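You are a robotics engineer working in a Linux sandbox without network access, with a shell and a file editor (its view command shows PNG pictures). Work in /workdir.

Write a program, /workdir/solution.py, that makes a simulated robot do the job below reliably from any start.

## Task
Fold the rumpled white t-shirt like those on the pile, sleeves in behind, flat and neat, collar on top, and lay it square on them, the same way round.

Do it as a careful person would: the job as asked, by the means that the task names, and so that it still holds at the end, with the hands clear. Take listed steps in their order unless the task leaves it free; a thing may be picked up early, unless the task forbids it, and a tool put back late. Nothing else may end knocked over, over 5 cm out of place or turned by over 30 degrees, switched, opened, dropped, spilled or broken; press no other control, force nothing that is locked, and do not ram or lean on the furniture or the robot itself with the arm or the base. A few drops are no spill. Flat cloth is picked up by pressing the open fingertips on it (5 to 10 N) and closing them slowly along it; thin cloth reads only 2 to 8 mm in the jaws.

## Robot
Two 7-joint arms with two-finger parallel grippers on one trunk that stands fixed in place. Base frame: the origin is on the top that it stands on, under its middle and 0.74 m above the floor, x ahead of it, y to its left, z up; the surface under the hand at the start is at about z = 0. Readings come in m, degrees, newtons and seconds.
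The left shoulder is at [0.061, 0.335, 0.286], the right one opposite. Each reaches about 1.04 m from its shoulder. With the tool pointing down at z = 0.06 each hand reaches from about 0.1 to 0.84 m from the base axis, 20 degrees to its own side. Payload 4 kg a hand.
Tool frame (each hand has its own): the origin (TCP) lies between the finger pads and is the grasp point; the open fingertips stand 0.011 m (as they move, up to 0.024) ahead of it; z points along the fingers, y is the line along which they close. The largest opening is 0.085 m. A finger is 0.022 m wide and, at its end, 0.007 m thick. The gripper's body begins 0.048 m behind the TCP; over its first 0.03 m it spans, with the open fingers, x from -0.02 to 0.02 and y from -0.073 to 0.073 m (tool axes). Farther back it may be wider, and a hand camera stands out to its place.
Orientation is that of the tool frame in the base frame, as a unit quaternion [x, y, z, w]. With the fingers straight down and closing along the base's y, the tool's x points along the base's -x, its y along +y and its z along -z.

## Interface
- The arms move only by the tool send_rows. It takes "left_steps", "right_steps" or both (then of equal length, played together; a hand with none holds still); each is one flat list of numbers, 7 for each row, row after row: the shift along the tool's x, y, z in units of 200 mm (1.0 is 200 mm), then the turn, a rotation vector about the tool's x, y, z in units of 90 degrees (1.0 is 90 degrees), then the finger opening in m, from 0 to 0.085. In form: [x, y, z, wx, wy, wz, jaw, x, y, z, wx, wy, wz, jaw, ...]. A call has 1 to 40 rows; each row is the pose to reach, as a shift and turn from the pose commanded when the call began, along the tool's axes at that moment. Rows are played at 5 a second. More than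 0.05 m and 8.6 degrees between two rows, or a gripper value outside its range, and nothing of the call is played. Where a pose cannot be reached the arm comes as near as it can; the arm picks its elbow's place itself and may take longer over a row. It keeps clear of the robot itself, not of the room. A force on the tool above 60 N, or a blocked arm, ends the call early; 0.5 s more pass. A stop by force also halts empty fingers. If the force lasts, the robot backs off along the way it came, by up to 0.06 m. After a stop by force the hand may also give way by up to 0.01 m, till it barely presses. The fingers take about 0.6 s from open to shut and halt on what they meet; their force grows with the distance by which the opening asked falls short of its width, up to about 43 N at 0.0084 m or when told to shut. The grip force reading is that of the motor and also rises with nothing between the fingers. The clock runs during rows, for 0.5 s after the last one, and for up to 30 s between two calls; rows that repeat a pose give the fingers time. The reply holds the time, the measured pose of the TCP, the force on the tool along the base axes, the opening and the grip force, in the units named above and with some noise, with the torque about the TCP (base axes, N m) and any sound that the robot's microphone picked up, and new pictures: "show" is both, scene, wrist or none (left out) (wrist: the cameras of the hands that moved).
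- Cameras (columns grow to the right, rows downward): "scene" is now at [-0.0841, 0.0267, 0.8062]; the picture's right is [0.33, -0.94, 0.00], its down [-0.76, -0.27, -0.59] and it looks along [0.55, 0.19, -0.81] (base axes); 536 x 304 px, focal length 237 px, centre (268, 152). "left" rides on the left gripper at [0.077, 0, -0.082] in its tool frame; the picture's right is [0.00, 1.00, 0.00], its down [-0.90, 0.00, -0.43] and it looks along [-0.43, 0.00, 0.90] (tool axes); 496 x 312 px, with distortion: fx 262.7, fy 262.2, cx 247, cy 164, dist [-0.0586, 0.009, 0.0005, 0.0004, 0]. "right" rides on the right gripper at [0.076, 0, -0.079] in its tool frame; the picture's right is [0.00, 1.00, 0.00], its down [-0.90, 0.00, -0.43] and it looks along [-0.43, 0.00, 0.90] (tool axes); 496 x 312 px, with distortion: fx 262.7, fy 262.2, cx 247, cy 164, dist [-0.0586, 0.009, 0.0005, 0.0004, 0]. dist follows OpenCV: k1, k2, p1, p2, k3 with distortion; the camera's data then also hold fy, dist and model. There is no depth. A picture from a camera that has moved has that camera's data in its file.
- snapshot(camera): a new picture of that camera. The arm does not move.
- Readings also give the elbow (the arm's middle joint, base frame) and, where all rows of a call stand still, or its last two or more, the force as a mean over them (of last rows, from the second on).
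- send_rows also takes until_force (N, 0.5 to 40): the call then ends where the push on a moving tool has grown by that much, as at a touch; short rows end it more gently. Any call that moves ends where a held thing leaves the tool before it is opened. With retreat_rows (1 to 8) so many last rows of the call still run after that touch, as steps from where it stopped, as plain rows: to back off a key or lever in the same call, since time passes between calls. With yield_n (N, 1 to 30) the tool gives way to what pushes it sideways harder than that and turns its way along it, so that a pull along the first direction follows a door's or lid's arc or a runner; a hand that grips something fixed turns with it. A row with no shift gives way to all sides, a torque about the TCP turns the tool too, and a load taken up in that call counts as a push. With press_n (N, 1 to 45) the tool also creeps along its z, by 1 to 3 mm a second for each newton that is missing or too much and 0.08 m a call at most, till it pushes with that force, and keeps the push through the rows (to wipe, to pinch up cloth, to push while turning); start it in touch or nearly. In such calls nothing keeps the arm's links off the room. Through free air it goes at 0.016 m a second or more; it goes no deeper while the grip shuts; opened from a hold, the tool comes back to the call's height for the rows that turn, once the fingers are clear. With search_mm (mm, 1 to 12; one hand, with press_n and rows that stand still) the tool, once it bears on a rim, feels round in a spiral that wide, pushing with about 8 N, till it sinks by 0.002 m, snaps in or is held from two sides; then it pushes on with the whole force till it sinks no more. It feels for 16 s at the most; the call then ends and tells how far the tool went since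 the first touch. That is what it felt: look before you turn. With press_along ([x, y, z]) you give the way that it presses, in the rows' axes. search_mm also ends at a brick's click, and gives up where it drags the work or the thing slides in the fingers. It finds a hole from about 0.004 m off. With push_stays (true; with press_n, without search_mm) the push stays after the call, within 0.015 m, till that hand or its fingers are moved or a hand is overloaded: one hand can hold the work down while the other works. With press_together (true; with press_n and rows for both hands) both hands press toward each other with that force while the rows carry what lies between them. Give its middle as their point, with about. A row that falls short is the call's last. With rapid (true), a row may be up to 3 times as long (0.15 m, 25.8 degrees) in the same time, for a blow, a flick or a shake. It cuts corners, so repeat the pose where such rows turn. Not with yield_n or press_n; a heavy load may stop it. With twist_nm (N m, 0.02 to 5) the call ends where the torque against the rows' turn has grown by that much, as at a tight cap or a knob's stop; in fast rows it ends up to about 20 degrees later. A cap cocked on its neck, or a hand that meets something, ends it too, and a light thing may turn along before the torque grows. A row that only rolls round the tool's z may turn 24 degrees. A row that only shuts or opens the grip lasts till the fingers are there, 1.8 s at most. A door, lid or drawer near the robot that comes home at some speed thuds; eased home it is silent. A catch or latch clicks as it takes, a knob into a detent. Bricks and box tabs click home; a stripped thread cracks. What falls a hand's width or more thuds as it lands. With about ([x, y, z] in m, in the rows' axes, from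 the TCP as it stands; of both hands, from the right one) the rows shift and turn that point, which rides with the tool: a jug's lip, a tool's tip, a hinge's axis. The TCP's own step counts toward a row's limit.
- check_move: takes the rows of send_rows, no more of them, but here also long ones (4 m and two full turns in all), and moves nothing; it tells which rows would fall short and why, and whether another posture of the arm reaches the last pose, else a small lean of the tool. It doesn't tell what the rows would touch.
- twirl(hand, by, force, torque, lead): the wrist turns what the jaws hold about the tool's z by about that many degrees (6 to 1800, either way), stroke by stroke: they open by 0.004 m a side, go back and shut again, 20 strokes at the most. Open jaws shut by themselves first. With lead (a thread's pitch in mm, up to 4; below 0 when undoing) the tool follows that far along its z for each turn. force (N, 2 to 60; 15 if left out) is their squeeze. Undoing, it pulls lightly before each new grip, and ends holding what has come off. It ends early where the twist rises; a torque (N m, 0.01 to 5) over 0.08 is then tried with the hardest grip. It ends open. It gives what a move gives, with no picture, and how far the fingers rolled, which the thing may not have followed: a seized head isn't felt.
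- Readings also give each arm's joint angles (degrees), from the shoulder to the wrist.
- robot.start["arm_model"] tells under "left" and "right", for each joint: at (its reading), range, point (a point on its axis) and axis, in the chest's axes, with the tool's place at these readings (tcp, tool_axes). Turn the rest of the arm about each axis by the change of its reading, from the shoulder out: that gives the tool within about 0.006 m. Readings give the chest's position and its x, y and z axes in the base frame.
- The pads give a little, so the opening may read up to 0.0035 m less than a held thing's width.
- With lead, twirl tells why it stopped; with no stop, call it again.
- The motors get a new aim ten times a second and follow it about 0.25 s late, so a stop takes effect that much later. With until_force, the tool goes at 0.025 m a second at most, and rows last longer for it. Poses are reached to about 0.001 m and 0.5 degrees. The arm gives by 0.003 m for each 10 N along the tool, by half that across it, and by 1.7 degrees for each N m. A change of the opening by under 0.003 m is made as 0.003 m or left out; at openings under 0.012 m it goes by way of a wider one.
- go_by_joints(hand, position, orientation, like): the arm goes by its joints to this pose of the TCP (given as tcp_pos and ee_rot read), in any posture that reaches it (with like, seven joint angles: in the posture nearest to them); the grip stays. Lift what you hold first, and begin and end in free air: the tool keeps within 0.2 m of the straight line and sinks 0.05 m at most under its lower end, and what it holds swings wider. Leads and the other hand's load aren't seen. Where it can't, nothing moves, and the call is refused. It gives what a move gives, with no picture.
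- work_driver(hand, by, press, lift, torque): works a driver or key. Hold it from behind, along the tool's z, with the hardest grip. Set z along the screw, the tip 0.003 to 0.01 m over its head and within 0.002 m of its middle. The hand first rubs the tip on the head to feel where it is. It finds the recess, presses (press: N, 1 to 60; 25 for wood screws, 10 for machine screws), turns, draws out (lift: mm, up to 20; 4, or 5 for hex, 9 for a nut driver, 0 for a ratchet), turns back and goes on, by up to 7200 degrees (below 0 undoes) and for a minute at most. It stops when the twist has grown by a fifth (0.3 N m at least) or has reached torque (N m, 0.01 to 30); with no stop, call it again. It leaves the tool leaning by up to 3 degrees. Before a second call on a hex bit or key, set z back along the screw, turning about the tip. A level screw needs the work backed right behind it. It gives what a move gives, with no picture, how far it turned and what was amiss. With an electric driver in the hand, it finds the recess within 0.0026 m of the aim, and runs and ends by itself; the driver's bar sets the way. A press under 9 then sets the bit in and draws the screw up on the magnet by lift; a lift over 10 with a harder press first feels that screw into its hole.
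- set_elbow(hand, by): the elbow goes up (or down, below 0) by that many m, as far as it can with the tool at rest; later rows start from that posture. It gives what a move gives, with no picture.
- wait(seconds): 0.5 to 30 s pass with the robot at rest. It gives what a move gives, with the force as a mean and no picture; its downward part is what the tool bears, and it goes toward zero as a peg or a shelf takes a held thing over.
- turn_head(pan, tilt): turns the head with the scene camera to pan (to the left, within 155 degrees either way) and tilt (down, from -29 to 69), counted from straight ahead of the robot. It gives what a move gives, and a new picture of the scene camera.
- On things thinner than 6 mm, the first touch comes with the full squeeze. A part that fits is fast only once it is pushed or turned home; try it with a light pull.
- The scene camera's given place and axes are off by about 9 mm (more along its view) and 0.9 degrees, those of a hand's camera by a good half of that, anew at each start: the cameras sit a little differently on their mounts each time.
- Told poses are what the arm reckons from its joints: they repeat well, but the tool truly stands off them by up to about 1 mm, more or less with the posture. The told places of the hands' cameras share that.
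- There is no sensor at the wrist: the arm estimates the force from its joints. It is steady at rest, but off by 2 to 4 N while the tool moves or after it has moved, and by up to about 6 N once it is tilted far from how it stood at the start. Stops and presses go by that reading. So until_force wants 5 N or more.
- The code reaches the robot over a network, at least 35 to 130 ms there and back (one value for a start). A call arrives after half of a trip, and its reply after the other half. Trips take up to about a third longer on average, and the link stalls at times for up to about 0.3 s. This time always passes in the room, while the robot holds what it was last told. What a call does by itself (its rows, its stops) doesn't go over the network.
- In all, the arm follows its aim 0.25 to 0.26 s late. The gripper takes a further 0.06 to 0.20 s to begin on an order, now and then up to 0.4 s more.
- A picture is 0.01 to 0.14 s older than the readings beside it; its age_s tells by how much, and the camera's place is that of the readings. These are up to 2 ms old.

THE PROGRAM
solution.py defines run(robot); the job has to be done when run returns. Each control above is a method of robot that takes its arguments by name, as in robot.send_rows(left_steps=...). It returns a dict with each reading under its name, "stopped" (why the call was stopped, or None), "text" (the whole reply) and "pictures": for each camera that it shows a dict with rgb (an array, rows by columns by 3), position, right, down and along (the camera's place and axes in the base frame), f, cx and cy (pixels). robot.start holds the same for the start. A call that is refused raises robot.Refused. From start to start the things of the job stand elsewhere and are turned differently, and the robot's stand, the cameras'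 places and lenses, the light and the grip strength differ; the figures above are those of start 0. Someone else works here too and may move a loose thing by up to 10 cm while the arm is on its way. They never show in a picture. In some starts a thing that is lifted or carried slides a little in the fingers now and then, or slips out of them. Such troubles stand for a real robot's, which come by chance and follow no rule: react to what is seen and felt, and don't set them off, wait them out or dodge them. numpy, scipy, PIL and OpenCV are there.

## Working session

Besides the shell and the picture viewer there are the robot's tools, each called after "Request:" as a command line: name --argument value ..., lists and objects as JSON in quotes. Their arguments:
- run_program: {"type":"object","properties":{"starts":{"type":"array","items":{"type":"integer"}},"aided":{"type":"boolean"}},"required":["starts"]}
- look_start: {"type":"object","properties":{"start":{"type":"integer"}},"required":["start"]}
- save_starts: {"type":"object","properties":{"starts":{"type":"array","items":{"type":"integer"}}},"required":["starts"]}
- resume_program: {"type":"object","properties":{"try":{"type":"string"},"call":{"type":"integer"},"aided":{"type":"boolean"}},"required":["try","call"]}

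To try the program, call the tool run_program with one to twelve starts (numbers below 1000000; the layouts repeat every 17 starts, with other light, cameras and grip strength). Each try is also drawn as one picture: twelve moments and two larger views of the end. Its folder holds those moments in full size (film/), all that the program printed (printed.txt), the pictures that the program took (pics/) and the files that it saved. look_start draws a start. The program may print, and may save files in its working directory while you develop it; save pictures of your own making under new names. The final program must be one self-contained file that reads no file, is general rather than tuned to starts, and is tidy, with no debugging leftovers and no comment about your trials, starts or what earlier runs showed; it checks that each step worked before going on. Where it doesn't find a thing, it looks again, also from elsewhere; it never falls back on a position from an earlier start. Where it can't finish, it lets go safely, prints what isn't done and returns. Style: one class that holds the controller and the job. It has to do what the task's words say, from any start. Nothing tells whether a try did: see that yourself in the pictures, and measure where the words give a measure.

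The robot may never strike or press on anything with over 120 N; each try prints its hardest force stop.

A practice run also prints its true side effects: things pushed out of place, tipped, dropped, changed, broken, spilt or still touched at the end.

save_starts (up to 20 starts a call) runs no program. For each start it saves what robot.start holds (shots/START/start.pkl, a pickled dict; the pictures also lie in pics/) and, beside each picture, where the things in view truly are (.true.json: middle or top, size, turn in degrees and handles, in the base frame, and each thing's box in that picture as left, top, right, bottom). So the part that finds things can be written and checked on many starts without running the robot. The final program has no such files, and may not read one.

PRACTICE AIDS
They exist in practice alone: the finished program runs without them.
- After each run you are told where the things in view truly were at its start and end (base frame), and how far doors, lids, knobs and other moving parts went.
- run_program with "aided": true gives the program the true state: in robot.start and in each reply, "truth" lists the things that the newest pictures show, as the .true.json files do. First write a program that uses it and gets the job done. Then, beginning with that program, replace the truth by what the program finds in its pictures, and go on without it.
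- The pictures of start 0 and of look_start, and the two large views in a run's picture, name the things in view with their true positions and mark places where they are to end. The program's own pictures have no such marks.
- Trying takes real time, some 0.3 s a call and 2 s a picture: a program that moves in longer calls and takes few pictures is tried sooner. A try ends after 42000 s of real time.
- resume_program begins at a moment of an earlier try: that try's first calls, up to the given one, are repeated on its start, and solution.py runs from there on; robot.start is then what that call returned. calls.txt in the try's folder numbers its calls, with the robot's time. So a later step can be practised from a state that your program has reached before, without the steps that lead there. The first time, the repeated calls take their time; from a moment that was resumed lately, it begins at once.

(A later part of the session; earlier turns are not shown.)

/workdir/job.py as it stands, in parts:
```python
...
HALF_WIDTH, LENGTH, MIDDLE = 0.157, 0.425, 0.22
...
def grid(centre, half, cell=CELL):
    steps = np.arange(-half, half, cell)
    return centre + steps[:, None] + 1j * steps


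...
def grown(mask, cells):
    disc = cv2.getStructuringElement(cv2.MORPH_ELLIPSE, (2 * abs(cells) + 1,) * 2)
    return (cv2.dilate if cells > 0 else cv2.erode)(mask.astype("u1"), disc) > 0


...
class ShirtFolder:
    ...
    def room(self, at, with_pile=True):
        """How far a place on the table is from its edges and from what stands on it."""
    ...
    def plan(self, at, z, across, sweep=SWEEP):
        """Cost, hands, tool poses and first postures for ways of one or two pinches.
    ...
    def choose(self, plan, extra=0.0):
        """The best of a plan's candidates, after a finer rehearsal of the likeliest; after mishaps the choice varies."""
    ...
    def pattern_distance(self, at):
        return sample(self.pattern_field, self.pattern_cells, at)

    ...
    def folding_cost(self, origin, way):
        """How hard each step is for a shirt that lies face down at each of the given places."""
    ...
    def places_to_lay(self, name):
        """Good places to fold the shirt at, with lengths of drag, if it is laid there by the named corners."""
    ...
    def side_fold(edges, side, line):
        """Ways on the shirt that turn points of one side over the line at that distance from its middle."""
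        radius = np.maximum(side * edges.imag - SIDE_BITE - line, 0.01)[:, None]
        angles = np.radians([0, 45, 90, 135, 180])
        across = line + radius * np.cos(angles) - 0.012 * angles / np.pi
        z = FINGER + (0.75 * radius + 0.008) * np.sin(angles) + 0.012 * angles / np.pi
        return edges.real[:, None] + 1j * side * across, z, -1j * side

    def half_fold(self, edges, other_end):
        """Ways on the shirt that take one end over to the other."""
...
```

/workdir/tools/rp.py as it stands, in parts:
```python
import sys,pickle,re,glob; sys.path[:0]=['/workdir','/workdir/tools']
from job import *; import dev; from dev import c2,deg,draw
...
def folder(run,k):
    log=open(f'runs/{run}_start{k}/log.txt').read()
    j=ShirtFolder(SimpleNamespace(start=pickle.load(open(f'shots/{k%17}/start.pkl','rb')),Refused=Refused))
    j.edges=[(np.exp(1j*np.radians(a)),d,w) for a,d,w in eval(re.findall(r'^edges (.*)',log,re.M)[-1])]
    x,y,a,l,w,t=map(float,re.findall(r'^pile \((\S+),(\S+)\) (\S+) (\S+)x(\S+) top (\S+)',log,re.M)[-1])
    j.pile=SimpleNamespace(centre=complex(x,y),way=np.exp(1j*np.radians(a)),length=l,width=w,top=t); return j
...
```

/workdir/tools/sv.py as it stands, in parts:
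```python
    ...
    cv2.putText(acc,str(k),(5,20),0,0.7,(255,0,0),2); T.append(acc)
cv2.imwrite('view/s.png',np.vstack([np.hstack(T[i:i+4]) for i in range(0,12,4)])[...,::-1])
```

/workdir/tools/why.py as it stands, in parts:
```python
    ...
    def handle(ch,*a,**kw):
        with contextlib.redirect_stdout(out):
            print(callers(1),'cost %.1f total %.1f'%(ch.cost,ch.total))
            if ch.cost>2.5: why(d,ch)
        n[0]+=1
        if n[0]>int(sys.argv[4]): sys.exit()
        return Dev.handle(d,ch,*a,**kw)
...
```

```bash
cd /workdir && cat > tools/whyplace.py <<'E'
import sys; sys.path[:0]=['/workdir','/workdir/tools']
from rp import *; from why import why
T=[]
for k in sys.argv[2:]:
    j=folder(sys.argv[1],int(k)); j.places_to_lay('hem'); O,W,C=j.folding_places; print('==',k)
    cells=grid(0.3,0.7,0.005); im=np.zeros(cells.shape+(3,),'u1')+60; im[j.room(cells)>0]=(200,166,125)
    done=[]
    for i in np.argsort(C):
        if any(abs(W[i]-w)<0.6 for w in done): continue
        done.append(W[i]); o,w=O[i],W[i]; F=j.folding_cost(O[[i]],W[[i]])[:,0]
        print(c2(o),deg(w),'total %.1f'%C[i],'steps',F.round(1),'crowd %.1f'%(C[i]-F.sum()))
        m=j.pattern_distance((cells-o)/w)<0; im[m&~grown(m,-1)]=[(255,0,0),(0,0,255),(0,120,0),(0,0,0)][len(done)-1]
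        if len(done)==1:
            line=j.pile.width/2
            for at,z,a in [j.side_fold(np.array([0.035+HALF_WIDTH*1j*s,0.305+0.24j*s]),s,line) for s in (1,-1)]+[j.half_fold(np.array([1j,-1j])*(line-0.025),LENGTH)]:
                ch=j.choose(j.plan((o+w*at)[None],z,w*a))
                if ch.cost>2.5: why(j,ch)
        if len(done)==4: break
    im=im[::-1,::-1].copy(); cv2.putText(im,k,(2,12),0,0.45,(255,255,0),1); T.append(im)
cv2.imwrite('view/s.png',np.hstack(T)[...,::-1])
E
python tools/whyplace.py 017 56 57 61 55 58 | cut -c1-230
```

```text
== 56
(0.491,-0.019) -135 total 5.2 steps [1.2 0.6 3.2 0.2] crowd 0.0
  right max 0.2 at key 6.0 q [-19.  31.  -0. 135. -16.  34. -11.] at [ 0.26 -0.35  0.05] wall 0.149 stand 0.119 q2min 16.0 other 0.62 lean [10.  0. 10. 10. 10. 21. 21. 21.] c [0.  0.  0.  0.  0.  0.  0.2 0. ]
  left max 2.6 at key 6.7 q [110.  41.  32.  99.  -3.  23. -42.] at [ 0.16 -0.25  0.11] wall 0.278 stand 0.011 q2min 25.0 other 0.13 lean [21. 21. 21. 21. 21. 10. 21. 32.] c [0.  0.  0.  0.  0.  0.  0.3 2.1]
  clash 0.3 at key 5.0
(0.395,-0.298) 128 total 8.2 steps [2.5 0.  4.5 1.1] crowd 0.1
(0.236,-0.310) 68 total 8.6 steps [4.7 1.8 1.6 0. ] crowd 0.5
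(0.137,-0.077) -30 total 9.1 steps [0.  0.7 8.  0. ] crowd 0.4
== 57
(0.395,0.283) -128 total 7.9 steps [0.6 1.8 4.9 0.6] crowd 0.0
  left max 0.0 at key 0.0 q [ -0.  27. -23. 113.  15.  43.   6.] at [0.43 0.22 0.12] wall 0.178 stand 0.263 q2min 27.0 other 0.3 lean [ 0. 10. 10. 10. 21. 10. 21.  0.] c [0. 0. 0. 0. 0. 0. 0. 0.]
  right max 4.3 at key 6.0 q [ 61.  31. -18. 129.   1.  17.  66.] at [0.1  0.01 0.05] wall 0.09 stand 0.005 q2min 22.0 other 0.23 lean [10.  0.  0.  0.  0.  0. 10. 10.] c [0.8 0.  0.  0.  0.  0.9 4.3 0. ]
  clash 1.8 at key 3.0
(0.461,-0.011) 135 total 9.7 steps [3.3 1.2 4.7 0.5] crowd 0.0
(0.122,0.077) 30 total 10.2 steps [1.2 0.1 8.9 0.1] crowd 0.0
(0.227,0.328) -60 total 12.6 steps [3.2 5.  4.5 0. ] crowd 0.0
== 61
(0.176,-0.280) 68 total 14.1 steps [7.7 3.2 2.8 0. ] crowd 0.3
  right max 0.5 at key 2.5 q [ 71.  35.   2. 136.  -3.  41.   1.] at [ 0.1  -0.21  0.06] wall 0.246 stand 0.055 q2min 21.0 other 0.53 lean [32. 32. 32. 32. 32. 32. 32. 32.] c [0.  0.5 0.5 0.5 0.5 0.5 0.2 0. ]
  left max 5.2 at key 1.0 q [  81.   31.    0.  143.   -0.    6. -148.] at [0.1  0.08 0.02] wall 0.381 stand 0.024 q2min 11.0 other 0.4 lean [ 0.  0.  0. 10. 10. 10. 10. 10.] c [0.5 5.2 0.2 0.  0.  0.  0.  0. ]
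  clash 1.9 at key 2.0
  right max 1.0 at key 4.0 q [ 38.  29.   4. 137.  18.  32.  17.] at [ 0.24 -0.27  0.06] wall 0.24 stand 0.111 q2min 15.0 other 0.6 lean [10. 21. 21. 21. 21. 32. 32. 32.] c [0.  0.  0.  0.1 1.  0.  0.  0. ]
  left max 0.0 at key 0.0 q [44. 47. -0. 68.  0. 64. 69.] at [ 0.49 -0.08  0.12] wall 0.533 stand 0.335 q2min 18.0 other 0.4 lean [ 0.  0.  0. 10.  0. 10. 10. 10.] c [0. 0. 0. 0. 0. 0. 0. 0.]
  clash 0.0 at key 0.0
  left max 0.4 at key 1.2 q [86. 47. -9. 92. 37. 40. 82.] at [ 0.13 -0.22  0.04] wall 0.289 stand 0.022 q2min 11.0 other 0.12 lean [32. 21.  0.  0.  0.  0.  0. 10.] c [0.4 0.2 0.  0.  0.  0.  0.  0.1]
  right max 0.5 at key 1.3 q [  5.  29.  -1. 136. -15.  31. -15.] at [ 0.26 -0.26  0.05] wall 0.196 stand 0.125 q2min 15.0 other 0.43 lean [21. 21. 10. 10. 10. 10. 10.  0.] c [0.  0.3 0.1 0.  0.  0.  0.  0. ]
  clash 0.3 at key 1.7
(0.448,0.013) -150 total 23.5 steps [ 1.4  5.2 12.6  0.3] crowd 4.1
(0.116,0.205) -67 total 26.0 steps [3.2 9.5 9.6 0. ] crowd 3.6
(0.373,-0.245) 142 total 27.7 steps [ 2.4  0.1 18.7  0.3] crowd 6.2
== 55
(0.182,-0.253) 60 total 11.3 steps [5.8 1.7 2.2 0.2] crowd 1.4
  right max 1.4 at key 5.0 q [ 44.  35. -15. 138.  19.  30. -17.] at [ 0.16 -0.2   0.04] wall 0.229 stand 0.089 q2min 17.0 other 0.49 lean [21. 21. 21. 32. 21. 21. 21. 21.] c [0.  1.  0.9 0.  1.1 1.4 1.  0. ]
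  left max 2.7 at key 1.0 q [ 68.  33. -11. 140.  41.  19.   3.] at [0.15 0.12 0.02] wall 0.401 stand 0.022 q2min 16.0 other 0.43 lean [10. 10.  0. 32.  0.  0.  0.  0.] c [0.  2.7 0.4 0.  0.  0.  0.  0. ]
  clash 1.3 at key 0.0
(0.433,0.050) -142 total 19.6 steps [ 0.5 11.3  5.3  0.9] crowd 1.7
(0.401,-0.206) 135 total 21.6 steps [ 1.3  0.  16.   0.2] crowd 4.0
(0.187,0.139) -75 total 21.9 steps [ 3.  13.1  4.7  0.2] crowd 0.9
== 58
(0.107,0.077) 30 total 12.1 steps [1.6 0.4 9.8 0.3] crowd 0.0
  left max 9.4 at key 0.0 q [  93.   19.   28.  132.  -13.   53. -174.] at [0.1  0.15 0.12] wall 0.28 stand 0.049 q2min 8.0 other 0.48 lean [21. 21. 21. 10.  0.  0.  0.  0.] c [9.4 2.6 3.9 0.  0.  0.  0.  0. ]
  right max 0.1 at key 0.0 q [ 50.  23.   0. 133. -69.  32. -47.] at [0.17 0.04 0.12] wall 0.061 stand 0.093 q2min 23.0 other 0.31 lean [32. 21. 32. 21. 10. 10. 10. 10.] c [0.1 0.  0.  0.  0.  0.  0.  0. ]
  clash 1.9 at key 1.0
(0.380,0.313) -128 total 13.2 steps [0.  3.2 7.2 2.9] crowd 0.0
(0.079,0.221) -45 total 13.7 steps [4.3 3.4 5.9 0. ] crowd 0.0
(0.478,-0.013) 120 total 14.3 steps [1.7 3.9 8.3 0.3] crowd 0.0
```

View /workdir/view/s.png

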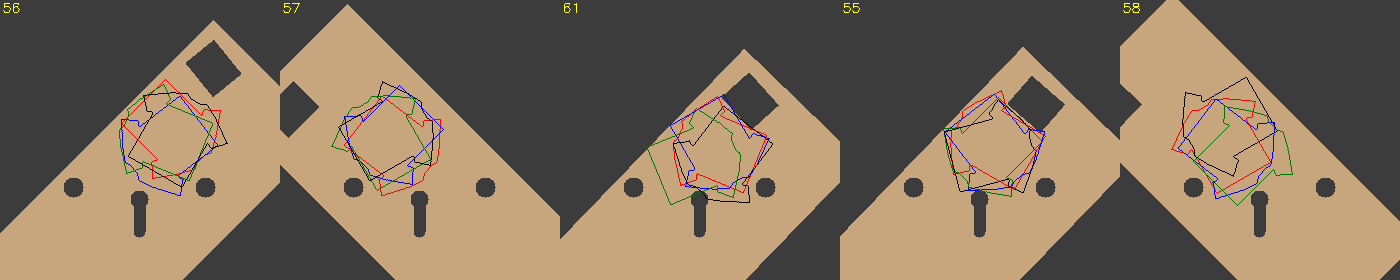

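```bash
cd /workdir && wc -l job.py && sed -n 1,480p job.py
```

```text
1360 job.py
"""Spreads out a rumpled t-shirt, folds it and lays it on the pile of folded ones.

Places on the table are complex numbers x + iy in the base frame, directions are
complex numbers of length 1. A hand's pose is [x, y, z, yaw, lean x, lean y, jaw]:
the tool points down with its x at azimuth yaw, then its fingers tip along lean.
On the shirt, the real part runs from the hem to the collar, the imaginary part across.
"""
from contextlib import contextmanager
from itertools import product
from types import SimpleNamespace

import cv2
import numpy as np
from scipy import ndimage, optimize
from scipy.sparse.csgraph import dijkstra
from scipy.spatial.transform import Rotation

HANDS = ("left", "right")
OTHER = {"left": "right", "right": "left"}
BASE = {"left": 0.06 + 0.33j, "right": 0.06 - 0.33j}
SHOULDER_Z, UPPER_ARM, FOREARM, HAND = 0.286, 0.421, 0.314, 0.31
# Balls that stand for an arm: place between shoulder (0), elbow, wrist and TCP (3), shift along the tool's x, radius.
BALLS = np.array([[0.25, 0, 0.06], [0.5, 0, 0.052], [0.75, 0, 0.05], [1, 0, 0.06], [1.25, 0, 0.055], [1.5, 0, 0.048],
                  [1.75, 0, 0.045], [2, 0, 0.055], [2.25, 0, 0.045], [2.47, 0.02, 0.052], [2.68, 0.075, 0.033],
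                  [2.8, 0, 0.048], [3, 0, 0.022]], "f4")
RADII = BALLS[:, 2]
STAND = np.array([[0.015, 0, 0.09, 0.045], [-0.05, 0, 0.14, 0.07], [-0.12, 0, 0.14, 0.06], [-0.1, 0, 0.8, 0.1]]
                 + [[-0.15, 0, z, 0.05] for z in np.arange(0.24, 0.75, 0.08)]
                 + [[b.real, b.imag, z, r] for b in BASE.values()
                    for z, r in ((0.04, 0.05), (0.12, 0.05), (0.2, 0.055), (0.286, 0.075))], "f4")
EASY_RANGE = np.radians([[-150, -15, -130, 38, -150, -103, -150], [150, 100, 130, 133, 150, 103, 150]])
RANGE_SCALE = np.radians([8, 12, 12, 4.5, 8, 4.5, 8])
LOW_LEANS = np.radians([0, 10, -10, 21, -21, 32, -32])      # along the closing line, near the table
HIGH_LEANS = np.radians([0, 16, 32, 46, 60, -14, -28])      # away from the arm's base, in the air
FINGER = 0.024          # how far the shut fingertips stand ahead of the TCP
BITE = 0.032            # how far from the cloth's edge the inner finger lands
SIDE_BITE = 0.028
SWEEP = 0.03            # how far the opened fingers brush on over an edge that they have laid down
HOVER = 0.125
EASY_SPOT = 0.42 + 0j   # where both hands reach well
FEASIBLE = 12.0         # highest cost of a movement that is still tried

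HALF_PATTERN = np.array([0.157j, 0.255 + 0.157j, 0.24 + 0.185j, 0.305 + 0.245j,
                         0.387 + 0.128j, 0.425 + 0.058j, 0.41 + 0.025j])
PATTERN = np.concatenate([HALF_PATTERN, HALF_PATTERN[::-1].conj()])
HALF_WIDTH, LENGTH, MIDDLE = 0.157, 0.425, 0.22
# Corners to hold the shirt by: where one lies, the way into the cloth there and how far the shirt then hangs down.
HOLDS = {"shoulders": (0.389 + 0.125j, -1, 0.389 - BITE), "hem": (0.135j, 1, LENGTH - BITE)}
CELL = 0.0025
WHITE = -0.42 - 0.07j   # the tint of white cloth against that of the table


def unit(v):
    return v / np.maximum(np.abs(v), 1e-9)


def dot(a, b):
    return (a * np.conj(b)).real


def vector(at, z):
    return np.stack(np.broadcast_arrays(np.real(at), np.imag(at), z), -1)


def place(v):
    return v[..., 0] + 1j * v[..., 1]


def pose(at, z, yaw, lean=0j, jaw=0.0):
    return np.stack(np.broadcast_arrays(np.real(at), np.imag(at), z, yaw, np.real(lean), np.imag(lean), jaw), -1)


def changed(p, shift=0j, z=None, jaw=None):
    return pose(place(p) + shift, p[2] if z is None else z, p[3], place(p[4:]), p[6] if jaw is None else jaw)


def tool_axes(p):
    """The tool's x and z axes at a pose."""
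    lean, flat = place(p[..., 4:]), np.exp(1j * p[..., 3])
    angle, way = np.abs(lean), unit(lean)
    along = dot(flat, way)
    return (vector(flat + along * way * (np.cos(angle) - 1), along * np.sin(angle)),
            vector(way * np.sin(angle), -np.cos(angle)))


def rotation(p):
    x, z = tool_axes(p)
    return Rotation.from_matrix(np.stack([x, np.cross(z, x), z], -1))


def between(keys, parts):
    """Cuts each stretch between key poses into equal parts."""
    steps = keys[..., :-1, None, :] + np.arange(parts)[:, None] / parts * np.diff(keys, axis=-2)[..., None, :]
    return np.concatenate([steps.reshape(*keys.shape[:-2], -1, keys.shape[-1]), keys[..., -1:, :]], -2)


def combinations(*choices):
    """Every combination of the choices, as one flat array for each."""
    return [part.ravel() for part in np.meshgrid(*choices)]


def over(value, limit, scale):
    """A cost that grows with the square of what goes beyond a limit."""
    return (np.maximum(value - limit, 0) / scale) ** 2


def box_distance(at, box):
    local = (at - box.centre) / box.way
    a, b = np.abs(local.real) - box.length / 2, np.abs(local.imag) - box.width / 2
    return np.hypot(np.maximum(a, 0), np.maximum(b, 0)) + np.minimum(np.maximum(a, b), 0)


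def grid(centre, half, cell=CELL):
    steps = np.arange(-half, half, cell)
    return centre + steps[:, None] + 1j * steps


def sample(image, cells, at, order=1):
    """The values of a top view at any places."""
    index = (np.asarray(at) - cells[0, 0]) / (cells[1, 0] - cells[0, 0]).real
    values = ndimage.map_coordinates(image.astype("f4", copy=False), [index.real.ravel(), index.imag.ravel()],
                                     order=order, mode="nearest")
    return values.reshape(index.shape)


def grown(mask, cells):
    disc = cv2.getStructuringElement(cv2.MORPH_ELLIPSE, (2 * abs(cells) + 1,) * 2)
    return (cv2.dilate if cells > 0 else cv2.erode)(mask.astype("u1"), disc) > 0


def border(mask):
    """Row and column of each cell round a blob, in their order."""
    contours = cv2.findContours(mask.astype("u1"), cv2.RETR_EXTERNAL, cv2.CHAIN_APPROX_NONE)[0]
    return tuple(max(contours, key=len)[:, 0, ::-1].T)


class Mishap(Exception):
    """A step did not work; the shirt has to be looked at again."""


class Misshapen(Exception):
    """The shirt has lost its shape and has to be spread out anew."""


class Stuck(Exception):
    """The job cannot go on."""


class ShirtFolder:
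    def __init__(self, robot):
        self.robot, self.now = robot, robot.start
        self.jaw, self.trail = {hand: 0.085 for hand in HANDS}, {}
        self.edges, self.pile, self.view, self.last_seen = [], None, None, None
        self.random, self.doubt = np.random.default_rng(0), 0.0
        self.senses = {hand: np.sign(self.chain(hand, np.zeros(7))[1].sum(-1)) for hand in HANDS}
        self.pattern_cells = grid(MIDDLE, 0.6)
        inside = np.zeros(self.pattern_cells.shape, "u1")
        corners = (PATTERN - self.pattern_cells[0, 0]) / CELL
        cv2.fillPoly(inside, [np.round(16 * np.c_[corners.imag, corners.real]).astype("i4")], 1, shift=4)
        self.pattern_field = (CELL * (ndimage.distance_transform_edt(1 - inside)
                                      - ndimage.distance_transform_edt(inside) + inside)).astype("f4")
        self.creases = self.list_creases()
        self.folding_places = None

    # ---------------------------------------------------------------- the arms

    def joints(self, hand):
        return np.radians(self.now[hand + "_joint angles"])

    def pose_of(self, hand, yaw_near=0.0):
        at = np.array(self.now[hand + "_tcp_pos"])
        axes = Rotation.from_quat(self.now[hand + "_ee_rot"]).as_matrix()
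        lean = unit(place(axes[:, 2])) * np.arccos(np.clip(-axes[2, 2], -1, 1))
        flat = place(Rotation.from_rotvec([-lean.imag, lean.real, 0]).apply(axes[:, 0]))
        return pose(place(at), at[2], yaw_near + np.angle(flat * np.exp(-1j * yaw_near)), lean, self.jaw[hand])

    def chain(self, hand, q):
        """Points of the joints and the TCP, axes of the joints and the tool's axes at joint angles q."""
        model = self.robot.start["arm_model"][hand]
        known = np.array(model["point"] + [model["tcp"]]) + self.robot.start["chest position"]
        turn, points, axes = np.eye(3), [np.broadcast_to(known[0], (*q.shape[:-1], 3))], []
        for axis, link, angle in zip(np.array(model["axis"]), np.diff(known, axis=0),
                                     np.moveaxis(q - np.radians(model["at"]), -1, 0)[..., None, None]):
            cross = np.cross(np.eye(3), axis)
            turn = turn @ (np.eye(3) + np.sin(angle) * cross + (1 - np.cos(angle)) * (cross @ cross))
            axes.append(turn @ axis)
            points.append(points[-1] + turn @ link)
        return np.stack(points, -2), np.stack(axes, -2), turn @ np.transpose(model["tool_axes"])

    def posture(self, hand, p):
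        """The joint angles for poses, with the elbow straight up."""
        x, z = tool_axes(p)
        wrist = p[..., :3] - HAND * z
        out, height = place(wrist) - BASE[hand], wrist[..., 2] - SHOULDER_Z
        span = np.clip(np.hypot(np.abs(out), height), 0.12, UPPER_ARM + FOREARM - 1e-4)
        shoulder = np.arctan2(np.abs(out), height) - np.arccos(
            (UPPER_ARM ** 2 + span ** 2 - FOREARM ** 2) / (2 * UPPER_ARM * span))
        elbow = np.arccos((span ** 2 - UPPER_ARM ** 2 - FOREARM ** 2) / (2 * UPPER_ARM * FOREARM))

        def on_forearm(v):
            level = place(v) / unit(out)
            upright = (v[..., 2] + 1j * level.real) * np.exp(-1j * (shoulder + elbow))
            return upright.imag + 1j * level.imag, upright.real

        (x_across, x_along), (z_across, z_along) = on_forearm(x), on_forearm(z)
        roll = np.angle(z_across ** 2) / 2
        bend = np.arctan2(dot(z_across, np.exp(1j * roll)), z_along)
        x_across, rough = x_across * np.exp(-1j * roll), np.angle(out) - p[..., 3]
        spin = x_along * np.sin(bend) - x_across.real * np.cos(bend) - 1j * x_across.imag
        spin = rough + np.angle(spin * np.exp(-1j * rough))
        return np.stack([np.angle(out), shoulder, 0 * roll, elbow, roll, bend, spin], -1) * self.senses[hand]

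    def follow(self, hand, q, poses):
        """The joint angles that an arm goes through along poses: it moves its joints as little as it can."""
        x, z = tool_axes(poses)
        goals, passed = np.stack([x, np.cross(z, x), z], -1), []
        for i in range(poses.shape[-2]):
            points, axes, tool = self.chain(hand, q)
            effect = np.concatenate([np.cross(axes, points[..., 7:, :] - points[..., :7, :]), axes], -1)
            miss = np.concatenate([poses[..., i, :3] - points[..., 7, :],
                                   np.cross(tool, goals[..., i, :, :], axis=-2).sum(-1) / 2], -1)
            step = effect @ np.linalg.solve(effect.swapaxes(-1, -2) @ effect + 1e-4 * np.eye(6), miss[..., None])
            q = q + np.clip(step[..., 0], -0.6, 0.6)
            passed.append(q)
        return np.stack(passed, -2)

    def strain(self, hand, q, p=None):
        """The cost of postures of one arm that are to reach poses p, and the balls that stand for the arm."""
        points, _, tool = self.chain(hand, q)
        shares = np.array([np.interp(BALLS[:, 0], range(4), one) for one in np.eye(4)]).T
        body = (shares @ points[..., 1::2, :] + BALLS[:, 1:2] * tool[..., None, :, 0]).astype("f4")
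        gap = (self.distances(body[..., 5:, :], STAND[:, :3]) - RADII[5:, None] - STAND[:, 3]).min((-1, -2))
        cost = over(0.03, gap, 0.012) + over(0.05, points[..., 7, 0], 0.05) + over(q, EASY_RANGE[1], RANGE_SCALE).sum(-1)
        cost += over(EASY_RANGE[0], q, RANGE_SCALE * [1, 1, 1, 2.2, 1, 1, 1]).sum(-1)
        if p is not None:
            cost += over(np.linalg.norm(points[..., 7, :] - p[..., :3], axis=-1), 0.025, 0.005)
        return cost + over(0.065, self.wall_gap(body), 0.0115), body

    def wall_gap(self, body):
        """How far the balls of an arm are from the walls, and from shelves that may hang there above the head."""
        gaps = [np.ones(body.shape[:-1])]
        for normal, distance, is_wall in self.edges:
            if is_wall:
                away = distance - dot(place(body), normal)
                gaps += [away, np.hypot(np.maximum(away - 0.2, 0), np.maximum(0.77 - body[..., 2], 0)) + 0.025]
        return (np.min(gaps, axis=0) - RADII).min(-1)

    @staticmethod
    def distances(a, b):
        squares = (a * a).sum(-1)[..., None] + (b * b).sum(-1)[..., None, :] - 2 * a @ b.swapaxes(-1, -2)
        return np.sqrt(np.maximum(squares, 0))

    def clash(self, one, other):
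        """The cost of each posture of one arm together with each posture of the other."""
        flat = [body.reshape(*body.shape[:-3], -1, 3) for body in (one, other)]
        gaps = self.distances(*flat) - np.tile(RADII, other.shape[-3])
        gaps = gaps.reshape(*gaps.shape[:-2], one.shape[-3], len(RADII), -1) - RADII[:, None]
        gaps = gaps.min(-2)
        return over(0.04, gaps.reshape(*gaps.shape[:-1], -1, len(RADII)).min(-1), 0.013)

    # ------------------------------------------------------------------ moving

    def rows_through(self, ways, step=0.044, turn=7.5):
        """Cuts the ways through key poses into rows, as many for each hand."""
        keys = np.array([[self.pose_of(hand, way[0][3]), *way] for hand, way in ways.items()])
        rows = []
        for a, b in zip(keys.swapaxes(0, 1)[:-1], keys.swapaxes(0, 1)[1:]):
            change = b - a
            angle = np.degrees(np.linalg.norm(change[:, 3:6], axis=1) + 0.3 * np.abs(change[:, 3]) * np.minimum(
                np.linalg.norm(change[:, 4:6], axis=1), 0.5))
            count = int(np.ceil(max(1, np.linalg.norm(change[:, :3], axis=1).max() / step, angle.max() / turn)))
            rows += [a + change * (i + 1) / count for i in range(count)]
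        return dict(zip(ways, np.array(rows).swapaxes(0, 1)))

    def steps_for(self, rows):
        steps = {}
        for hand, poses in rows.items():
            start = self.pose_of(hand)
            back = rotation(start).inv()
            turns = np.r_[[np.zeros(3)], (back * rotation(poses)).as_rotvec()]
            for before, turn in zip(turns, turns[1:]):
                if np.linalg.norm(turn - before) > np.pi:
                    turn *= 1 - 2 * np.pi / np.linalg.norm(turn)
            steps[hand + "_steps"] = np.c_[back.apply(poses[:, :3] - start[:3]) / 0.2, turns[1:] / (np.pi / 2),
                                           poses[:, 6]].round(5).ravel().tolist()
        return steps

    def in_reach(self, ways):
        """Asks the robot whether the hands can go through their key poses."""
        steps = self.steps_for(self.rows_through(ways, 0.08, 20))
        try:
            return "fall short" not in self.robot.check_move(**steps)["text"]
        except self.robot.Refused:
            return True

    def rows_at_once(self, hand, poses):
        """How many rows an arm may play in one call: few near a wall, where the drift of its elbow has to be watched."""
        q = self.joints(hand)
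        body = self.strain(hand, np.r_[[q], self.follow(hand, q, poses)])[1]
        gaps, moved = self.wall_gap(body), np.cumsum(np.linalg.norm(np.diff(body, axis=0), axis=-1).max(1))
        near = gaps[1:] - np.clip(0.08 * (moved - 0.1), 0, 0.04) < min(0.02, gaps[0] - 0.002)
        turned = (rotation(self.pose_of(hand)).inv() * rotation(poses)).magnitude() > 2.9
        return min(40, int(np.argmax(np.append(near | turned, True))))

    def move(self, ways, show=None):
        """Takes the hands through their key poses together."""
        rows = self.rows_through(ways)
        while True:
            count = min(self.rows_at_once(hand, poses) for hand, poses in rows.items())
            if not count:
                raise Mishap("an arm would come too near a wall")
            last = all(count == len(poses) for poses in rows.values())
            part = {hand: poses[:count] for hand, poses in rows.items()}
            try:
                self.now = self.robot.send_rows(**self.steps_for(part), **({"show": show} if show and last else {}))
            except self.robot.Refused as refusal:
                raise Mishap(f"a move was refused: {refusal}")
            astray = max(np.linalg.norm(self.pose_of(hand)[:3] - poses[-1, :3]) for hand, poses in part.items())
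            if self.now["stopped"] or astray > 0.012:
                for hand in part:
                    width = self.now[hand + "_grip_width"]
                    self.jaw[hand] = width if width > 0.02 else 0.0
                raise Mishap(f"a move ended early: {self.now['stopped'] or 'out of reach'}")
            self.jaw.update({hand: poses[-1, 6] for hand, poses in part.items()})
            if last:
                return
            rows = {hand: poses[count:] for hand, poses in rows.items()}

    def rests(self, hand, step):
        """Postures with the hand up in the air, all round an arm's base."""
        out = np.exp(1j * np.radians(np.arange(-105, 106, step)))[:, None]
        poses = pose(BASE[hand] + out * np.array([0.29, 0.36, 0.5]), np.array([0.18, 0.3, 0.3]), np.angle(out))
        return self.posture(hand, poses.reshape(-1, 7))

    def route(self, goals):
        """The moves, of one arm at a time and straight in its joints, that lead clear to the goal postures."""
        stops, costs, bodies, share = {}, {}, {}, np.linspace(0, 1, 11)[:, None]
        for hand in HANDS:
            q = stops[hand] = np.array([self.joints(hand), goals.get(hand, self.joints(hand)), *self.rests(hand, 30)])
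            change = q[None, :, None] - q[:, None, None]
            cost, bodies[hand] = self.strain(hand, q[:, None, None] + share * change)
            tcp = bodies[hand][..., -1, :]
            ends = tcp[:, :, [0, -1]]
            cost += over(np.linalg.norm(tcp - np.c_[1 - share, share] @ ends, axis=-1), 0.15, 0.02)
            cost += over(np.maximum(ends[..., 2].min(-1, keepdims=True) - 0.035, HOVER - 0.02), tcp[..., 2], 0.006)
            costs[hand] = cost + 0.05 + np.abs(change).max(-1) / 8 + self.doubt * self.random.random(cost.shape) ** 4
        n = len(q)
        graph, each = np.zeros((n, n, n, n)), np.arange(n)
        for hand, edges in zip(HANDS, (graph, graph.transpose(1, 0, 3, 2))):
            clash = self.clash(bodies[hand], bodies[OTHER[hand]][each, each, 0])
            weights = (costs[hand][..., None] + clash).sum(2)
            weights[clash.max(2) > np.maximum(clash[:, :, [0, -1]].max(2) + 1, 7)] = 0
            weights[np.abs(stops[hand] - stops[hand][:, None]).max(-1) < 0.03] = 1e-3
            edges[:, each, :, each] = weights.transpose(2, 0, 1)
        after = dijkstra(graph.reshape(n * n, -1).T, indices=n + 1, return_predecessors=True)[1]
        node, moves = 0, []
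        while node != n + 1:
            if after[node] < 0:
                raise Mishap("the arms have no clear way there")
            moves += [(hand, stops[hand][b]) for hand, a, b in zip(HANDS, divmod(node, n), divmod(after[node], n))
                      if np.abs(stops[hand][b] - stops[hand][a]).max() >= 0.03]
            node = after[node]
        return moves

    def travel(self, goals):
        """Takes empty hands through the air to postures."""
        low = {hand: [changed(self.pose_of(hand), z=HOVER)] for hand in HANDS if self.pose_of(hand)[2] < HOVER - 0.02}
        if low:
            self.move(low)
        for hand, q in self.route(goals):
            points, _, tool = self.chain(hand, q)
            try:
                self.now = self.robot.go_by_joints(hand=hand, position=points[7].tolist(), like=np.degrees(q).tolist(),
                                                   orientation=Rotation.from_matrix(tool).as_quat().tolist())
            except self.robot.Refused as refusal:
                raise Mishap(f"the {hand} hand cannot get there: {refusal}")
            if self.now["stopped"]:
                raise Mishap(f"the {hand} hand was held up: {self.now['stopped']}")

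    def parking(self, hand, other_postures, target):
        """A posture that keeps an arm out of the other's way and off a place, and its cost."""
        q = np.array([self.joints(hand), *self.rests(hand, 10)])
        cost, body = self.strain(hand, q)
        cost += self.clash(body, self.strain(OTHER[hand], other_postures)[1]).max(1) * 3
        cost += over(0.34, np.abs(place(body[:, 7:]) - target).min(1), 0.1) + over(0.2, body[:, -1, 2], 0.05)
        cost += np.abs(q - q[0])[:, :4].max(1) + over(0, body[:, -1, 0], 0.1)
        return q[cost.argmin()], cost.min()

    # ---------------------------------------------------------------- planning

    def room(self, at, with_pile=True):
        """How far a place on the table is from its edges and from what stands on it."""
        gaps = [distance - dot(at, normal) for normal, distance, _ in self.edges]
        gaps += [np.abs(at - base) - 0.05 for base in BASE.values()]
        gaps += [np.abs(at) - 0.045, np.abs(at - np.clip(np.real(at), -0.16, 0)) - 0.03]
        if self.pile and with_pile:
            gaps.append(box_distance(at, self.pile))
        return np.min(gaps, axis=0)

    def easiest_poses(self, at, z, across, hands):
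        """Which way round and how leaning the tools stand best at the key poses; also the cost of that."""
        costs, bodies, poses, n = [], [], [], len(LOW_LEANS)
        for i, hand in enumerate(hands):
            here, height = at[:, i, :, None, None], z[:, i, :, None, None]
            out = unit(here - BASE[hand])
            yaw = np.unwrap(np.angle(across[:, i]))[..., None, None] + np.array([[np.pi / 2], [-np.pi / 2]])
            twist = yaw - np.angle(out)
            yaw = yaw - 2 * np.pi * np.round((twist.max(1) + twist.min(1))[:, None] / (4 * np.pi))
            lean = np.where(height < 0.16, np.exp(1j * yaw) * LOW_LEANS, out * HIGH_LEANS)
            options = pose(here, height, yaw, lean).reshape(*at.shape[::2], 2 * n, 7)
            cost, body = self.strain(hand, self.posture(hand, options), options)
            costs.append(cost + self.awkwardness(options) + 0.02 * np.repeat(yaw - np.angle(out), n, 2)[..., 0] ** 2)
            bodies.append(body)
            poses.append(options.reshape(*at.shape[::2], 2, n, 7))
        count, keys = costs[0].shape[:2]
        if len(hands) == 1:
            total = costs[0].reshape(count, keys, 2, n)
        else:
            total = costs[0][..., None] + costs[1][..., None, :] + self.clash(*bodies)
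            total = total.reshape(count, keys, 2, n, 2, n).swapaxes(3, 4).reshape(count, keys, 4, n * n)
        least = total.min(-1)
        summed = 0.7 * least.max(1) + 0.3 * least.mean(1)
        each, key, flips = np.arange(count)[:, None], np.arange(keys), summed.argmin(1)[:, None]
        leans = total[each, key, flips].argmin(-1)
        choices = [(flips, leans)] if len(hands) == 1 else [(flips // 2, leans // n), (flips % 2, leans % n)]
        return summed.min(1), np.stack([p[each, key, flip, lean] for p, (flip, lean) in zip(poses, choices)], 1)

    @staticmethod
    def awkwardness(p):
        """The cost of a lean, which matters most close to the table."""
        return (np.abs(place(p[..., 4:])) / np.where(p[..., 2] < 0.06, 0.33, 1.2)) ** 2

    def rehearse(self, poses, hands, parts):
        """The cost of going through key poses from the best of three elbow places, and the postures to start from."""
        costs, bodies, starts = [], [], []
        for hand, keys in zip(hands, poses.swapaxes(0, 1)):
            way = np.concatenate([keys[:, [0, 0]], between(keys, parts)], 1)[:, None]
            swivels = np.array([[0], [0.6], [-0.6]]) * [-0.6, 0, 1, 0, -0.3, 0, 0] * self.senses[hand]
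            q = self.follow(hand, self.posture(hand, keys[:, :1]) + swivels, way)[:, :, 2:]
            cost, body = self.strain(hand, q, way[:, :, 2:])
            cost += over(0.0, q[..., 1] * self.senses[hand][1], 0.25)
            if len(hands) == 1:
                cost += over(0.28, np.abs(place(way[:, :, 2:]) - BASE[OTHER[hand]]), 0.07)
            costs.append((cost + self.awkwardness(keys).max(1)[:, None, None] + [[0], [0.2], [0.2]]).swapaxes(1, 2))
            bodies.append(body.swapaxes(1, 2))
            starts.append(q[:, :, 0])
        total = costs[0]
        if len(hands) == 2:
            total = (costs[0][..., None] + costs[1][..., None, :] + self.clash(*bodies)).reshape(*total.shape[:2], 9)
        summed = 0.7 * total.max(1) + 0.3 * total.mean(1)
        choices = np.unravel_index(summed.argmin(1), (3,) * len(hands))
        return summed.min(1), np.stack([q[np.arange(len(q)), i] for q, i in zip(starts, choices)], 1)

    def plan(self, at, z, across, sweep=SWEEP):
        """Cost, hands, tool poses and first postures for ways of one or two pinches.

        at, z and across (the line along which the fingers close) are indexed by candidate, pinch and key pose.
        The poses begin with one above the way's beginning; they end with the sweep and one above that.
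        """
        at, z, across = (np.pad(part, ((0, 0), (0, 0), (1, 2)), "edge") for part in np.broadcast_arrays(at, z, across))
        at[..., -2:] += sweep * unit(at[..., -3] - at[..., -4])[..., None]
        z[..., [0, -2, -1]] = np.minimum(z[..., [0, -2, -1]] + [HOVER - FINGER, 0.01, HOVER - FINGER], 0.2)
        count, pinches = at.shape[:2]
        plan = SimpleNamespace(cost=np.full(count, 1e3), hands=np.zeros((count, pinches), object), inward=across[..., 0],
                               poses=np.zeros((*at.shape, 7)), postures=np.zeros((count, pinches, 7)))
        for hands in (HANDS[:pinches], HANDS[::-1][:pinches]):
            reach = np.abs(at - np.array([[BASE[hand]] for hand in hands])).max((1, 2))
            some = np.flatnonzero(reach < 0.95)
            if len(some):
                cost, poses = self.easiest_poses(at[some], z[some], across[some], hands)
                hopeful = cost < np.minimum(plan.cost[some], 3 * FEASIBLE)
                some, poses = some[hopeful], poses[hopeful]
            if len(some):
                cost, postures = self.rehearse(poses, hands, 4)
                better = cost < plan.cost[some]
                for name, found in (("cost", cost), ("poses", poses), ("postures", postures)):
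                    vars(plan)[name][some[better]] = found[better]
                plan.hands[some[better]] = hands
        return plan
```

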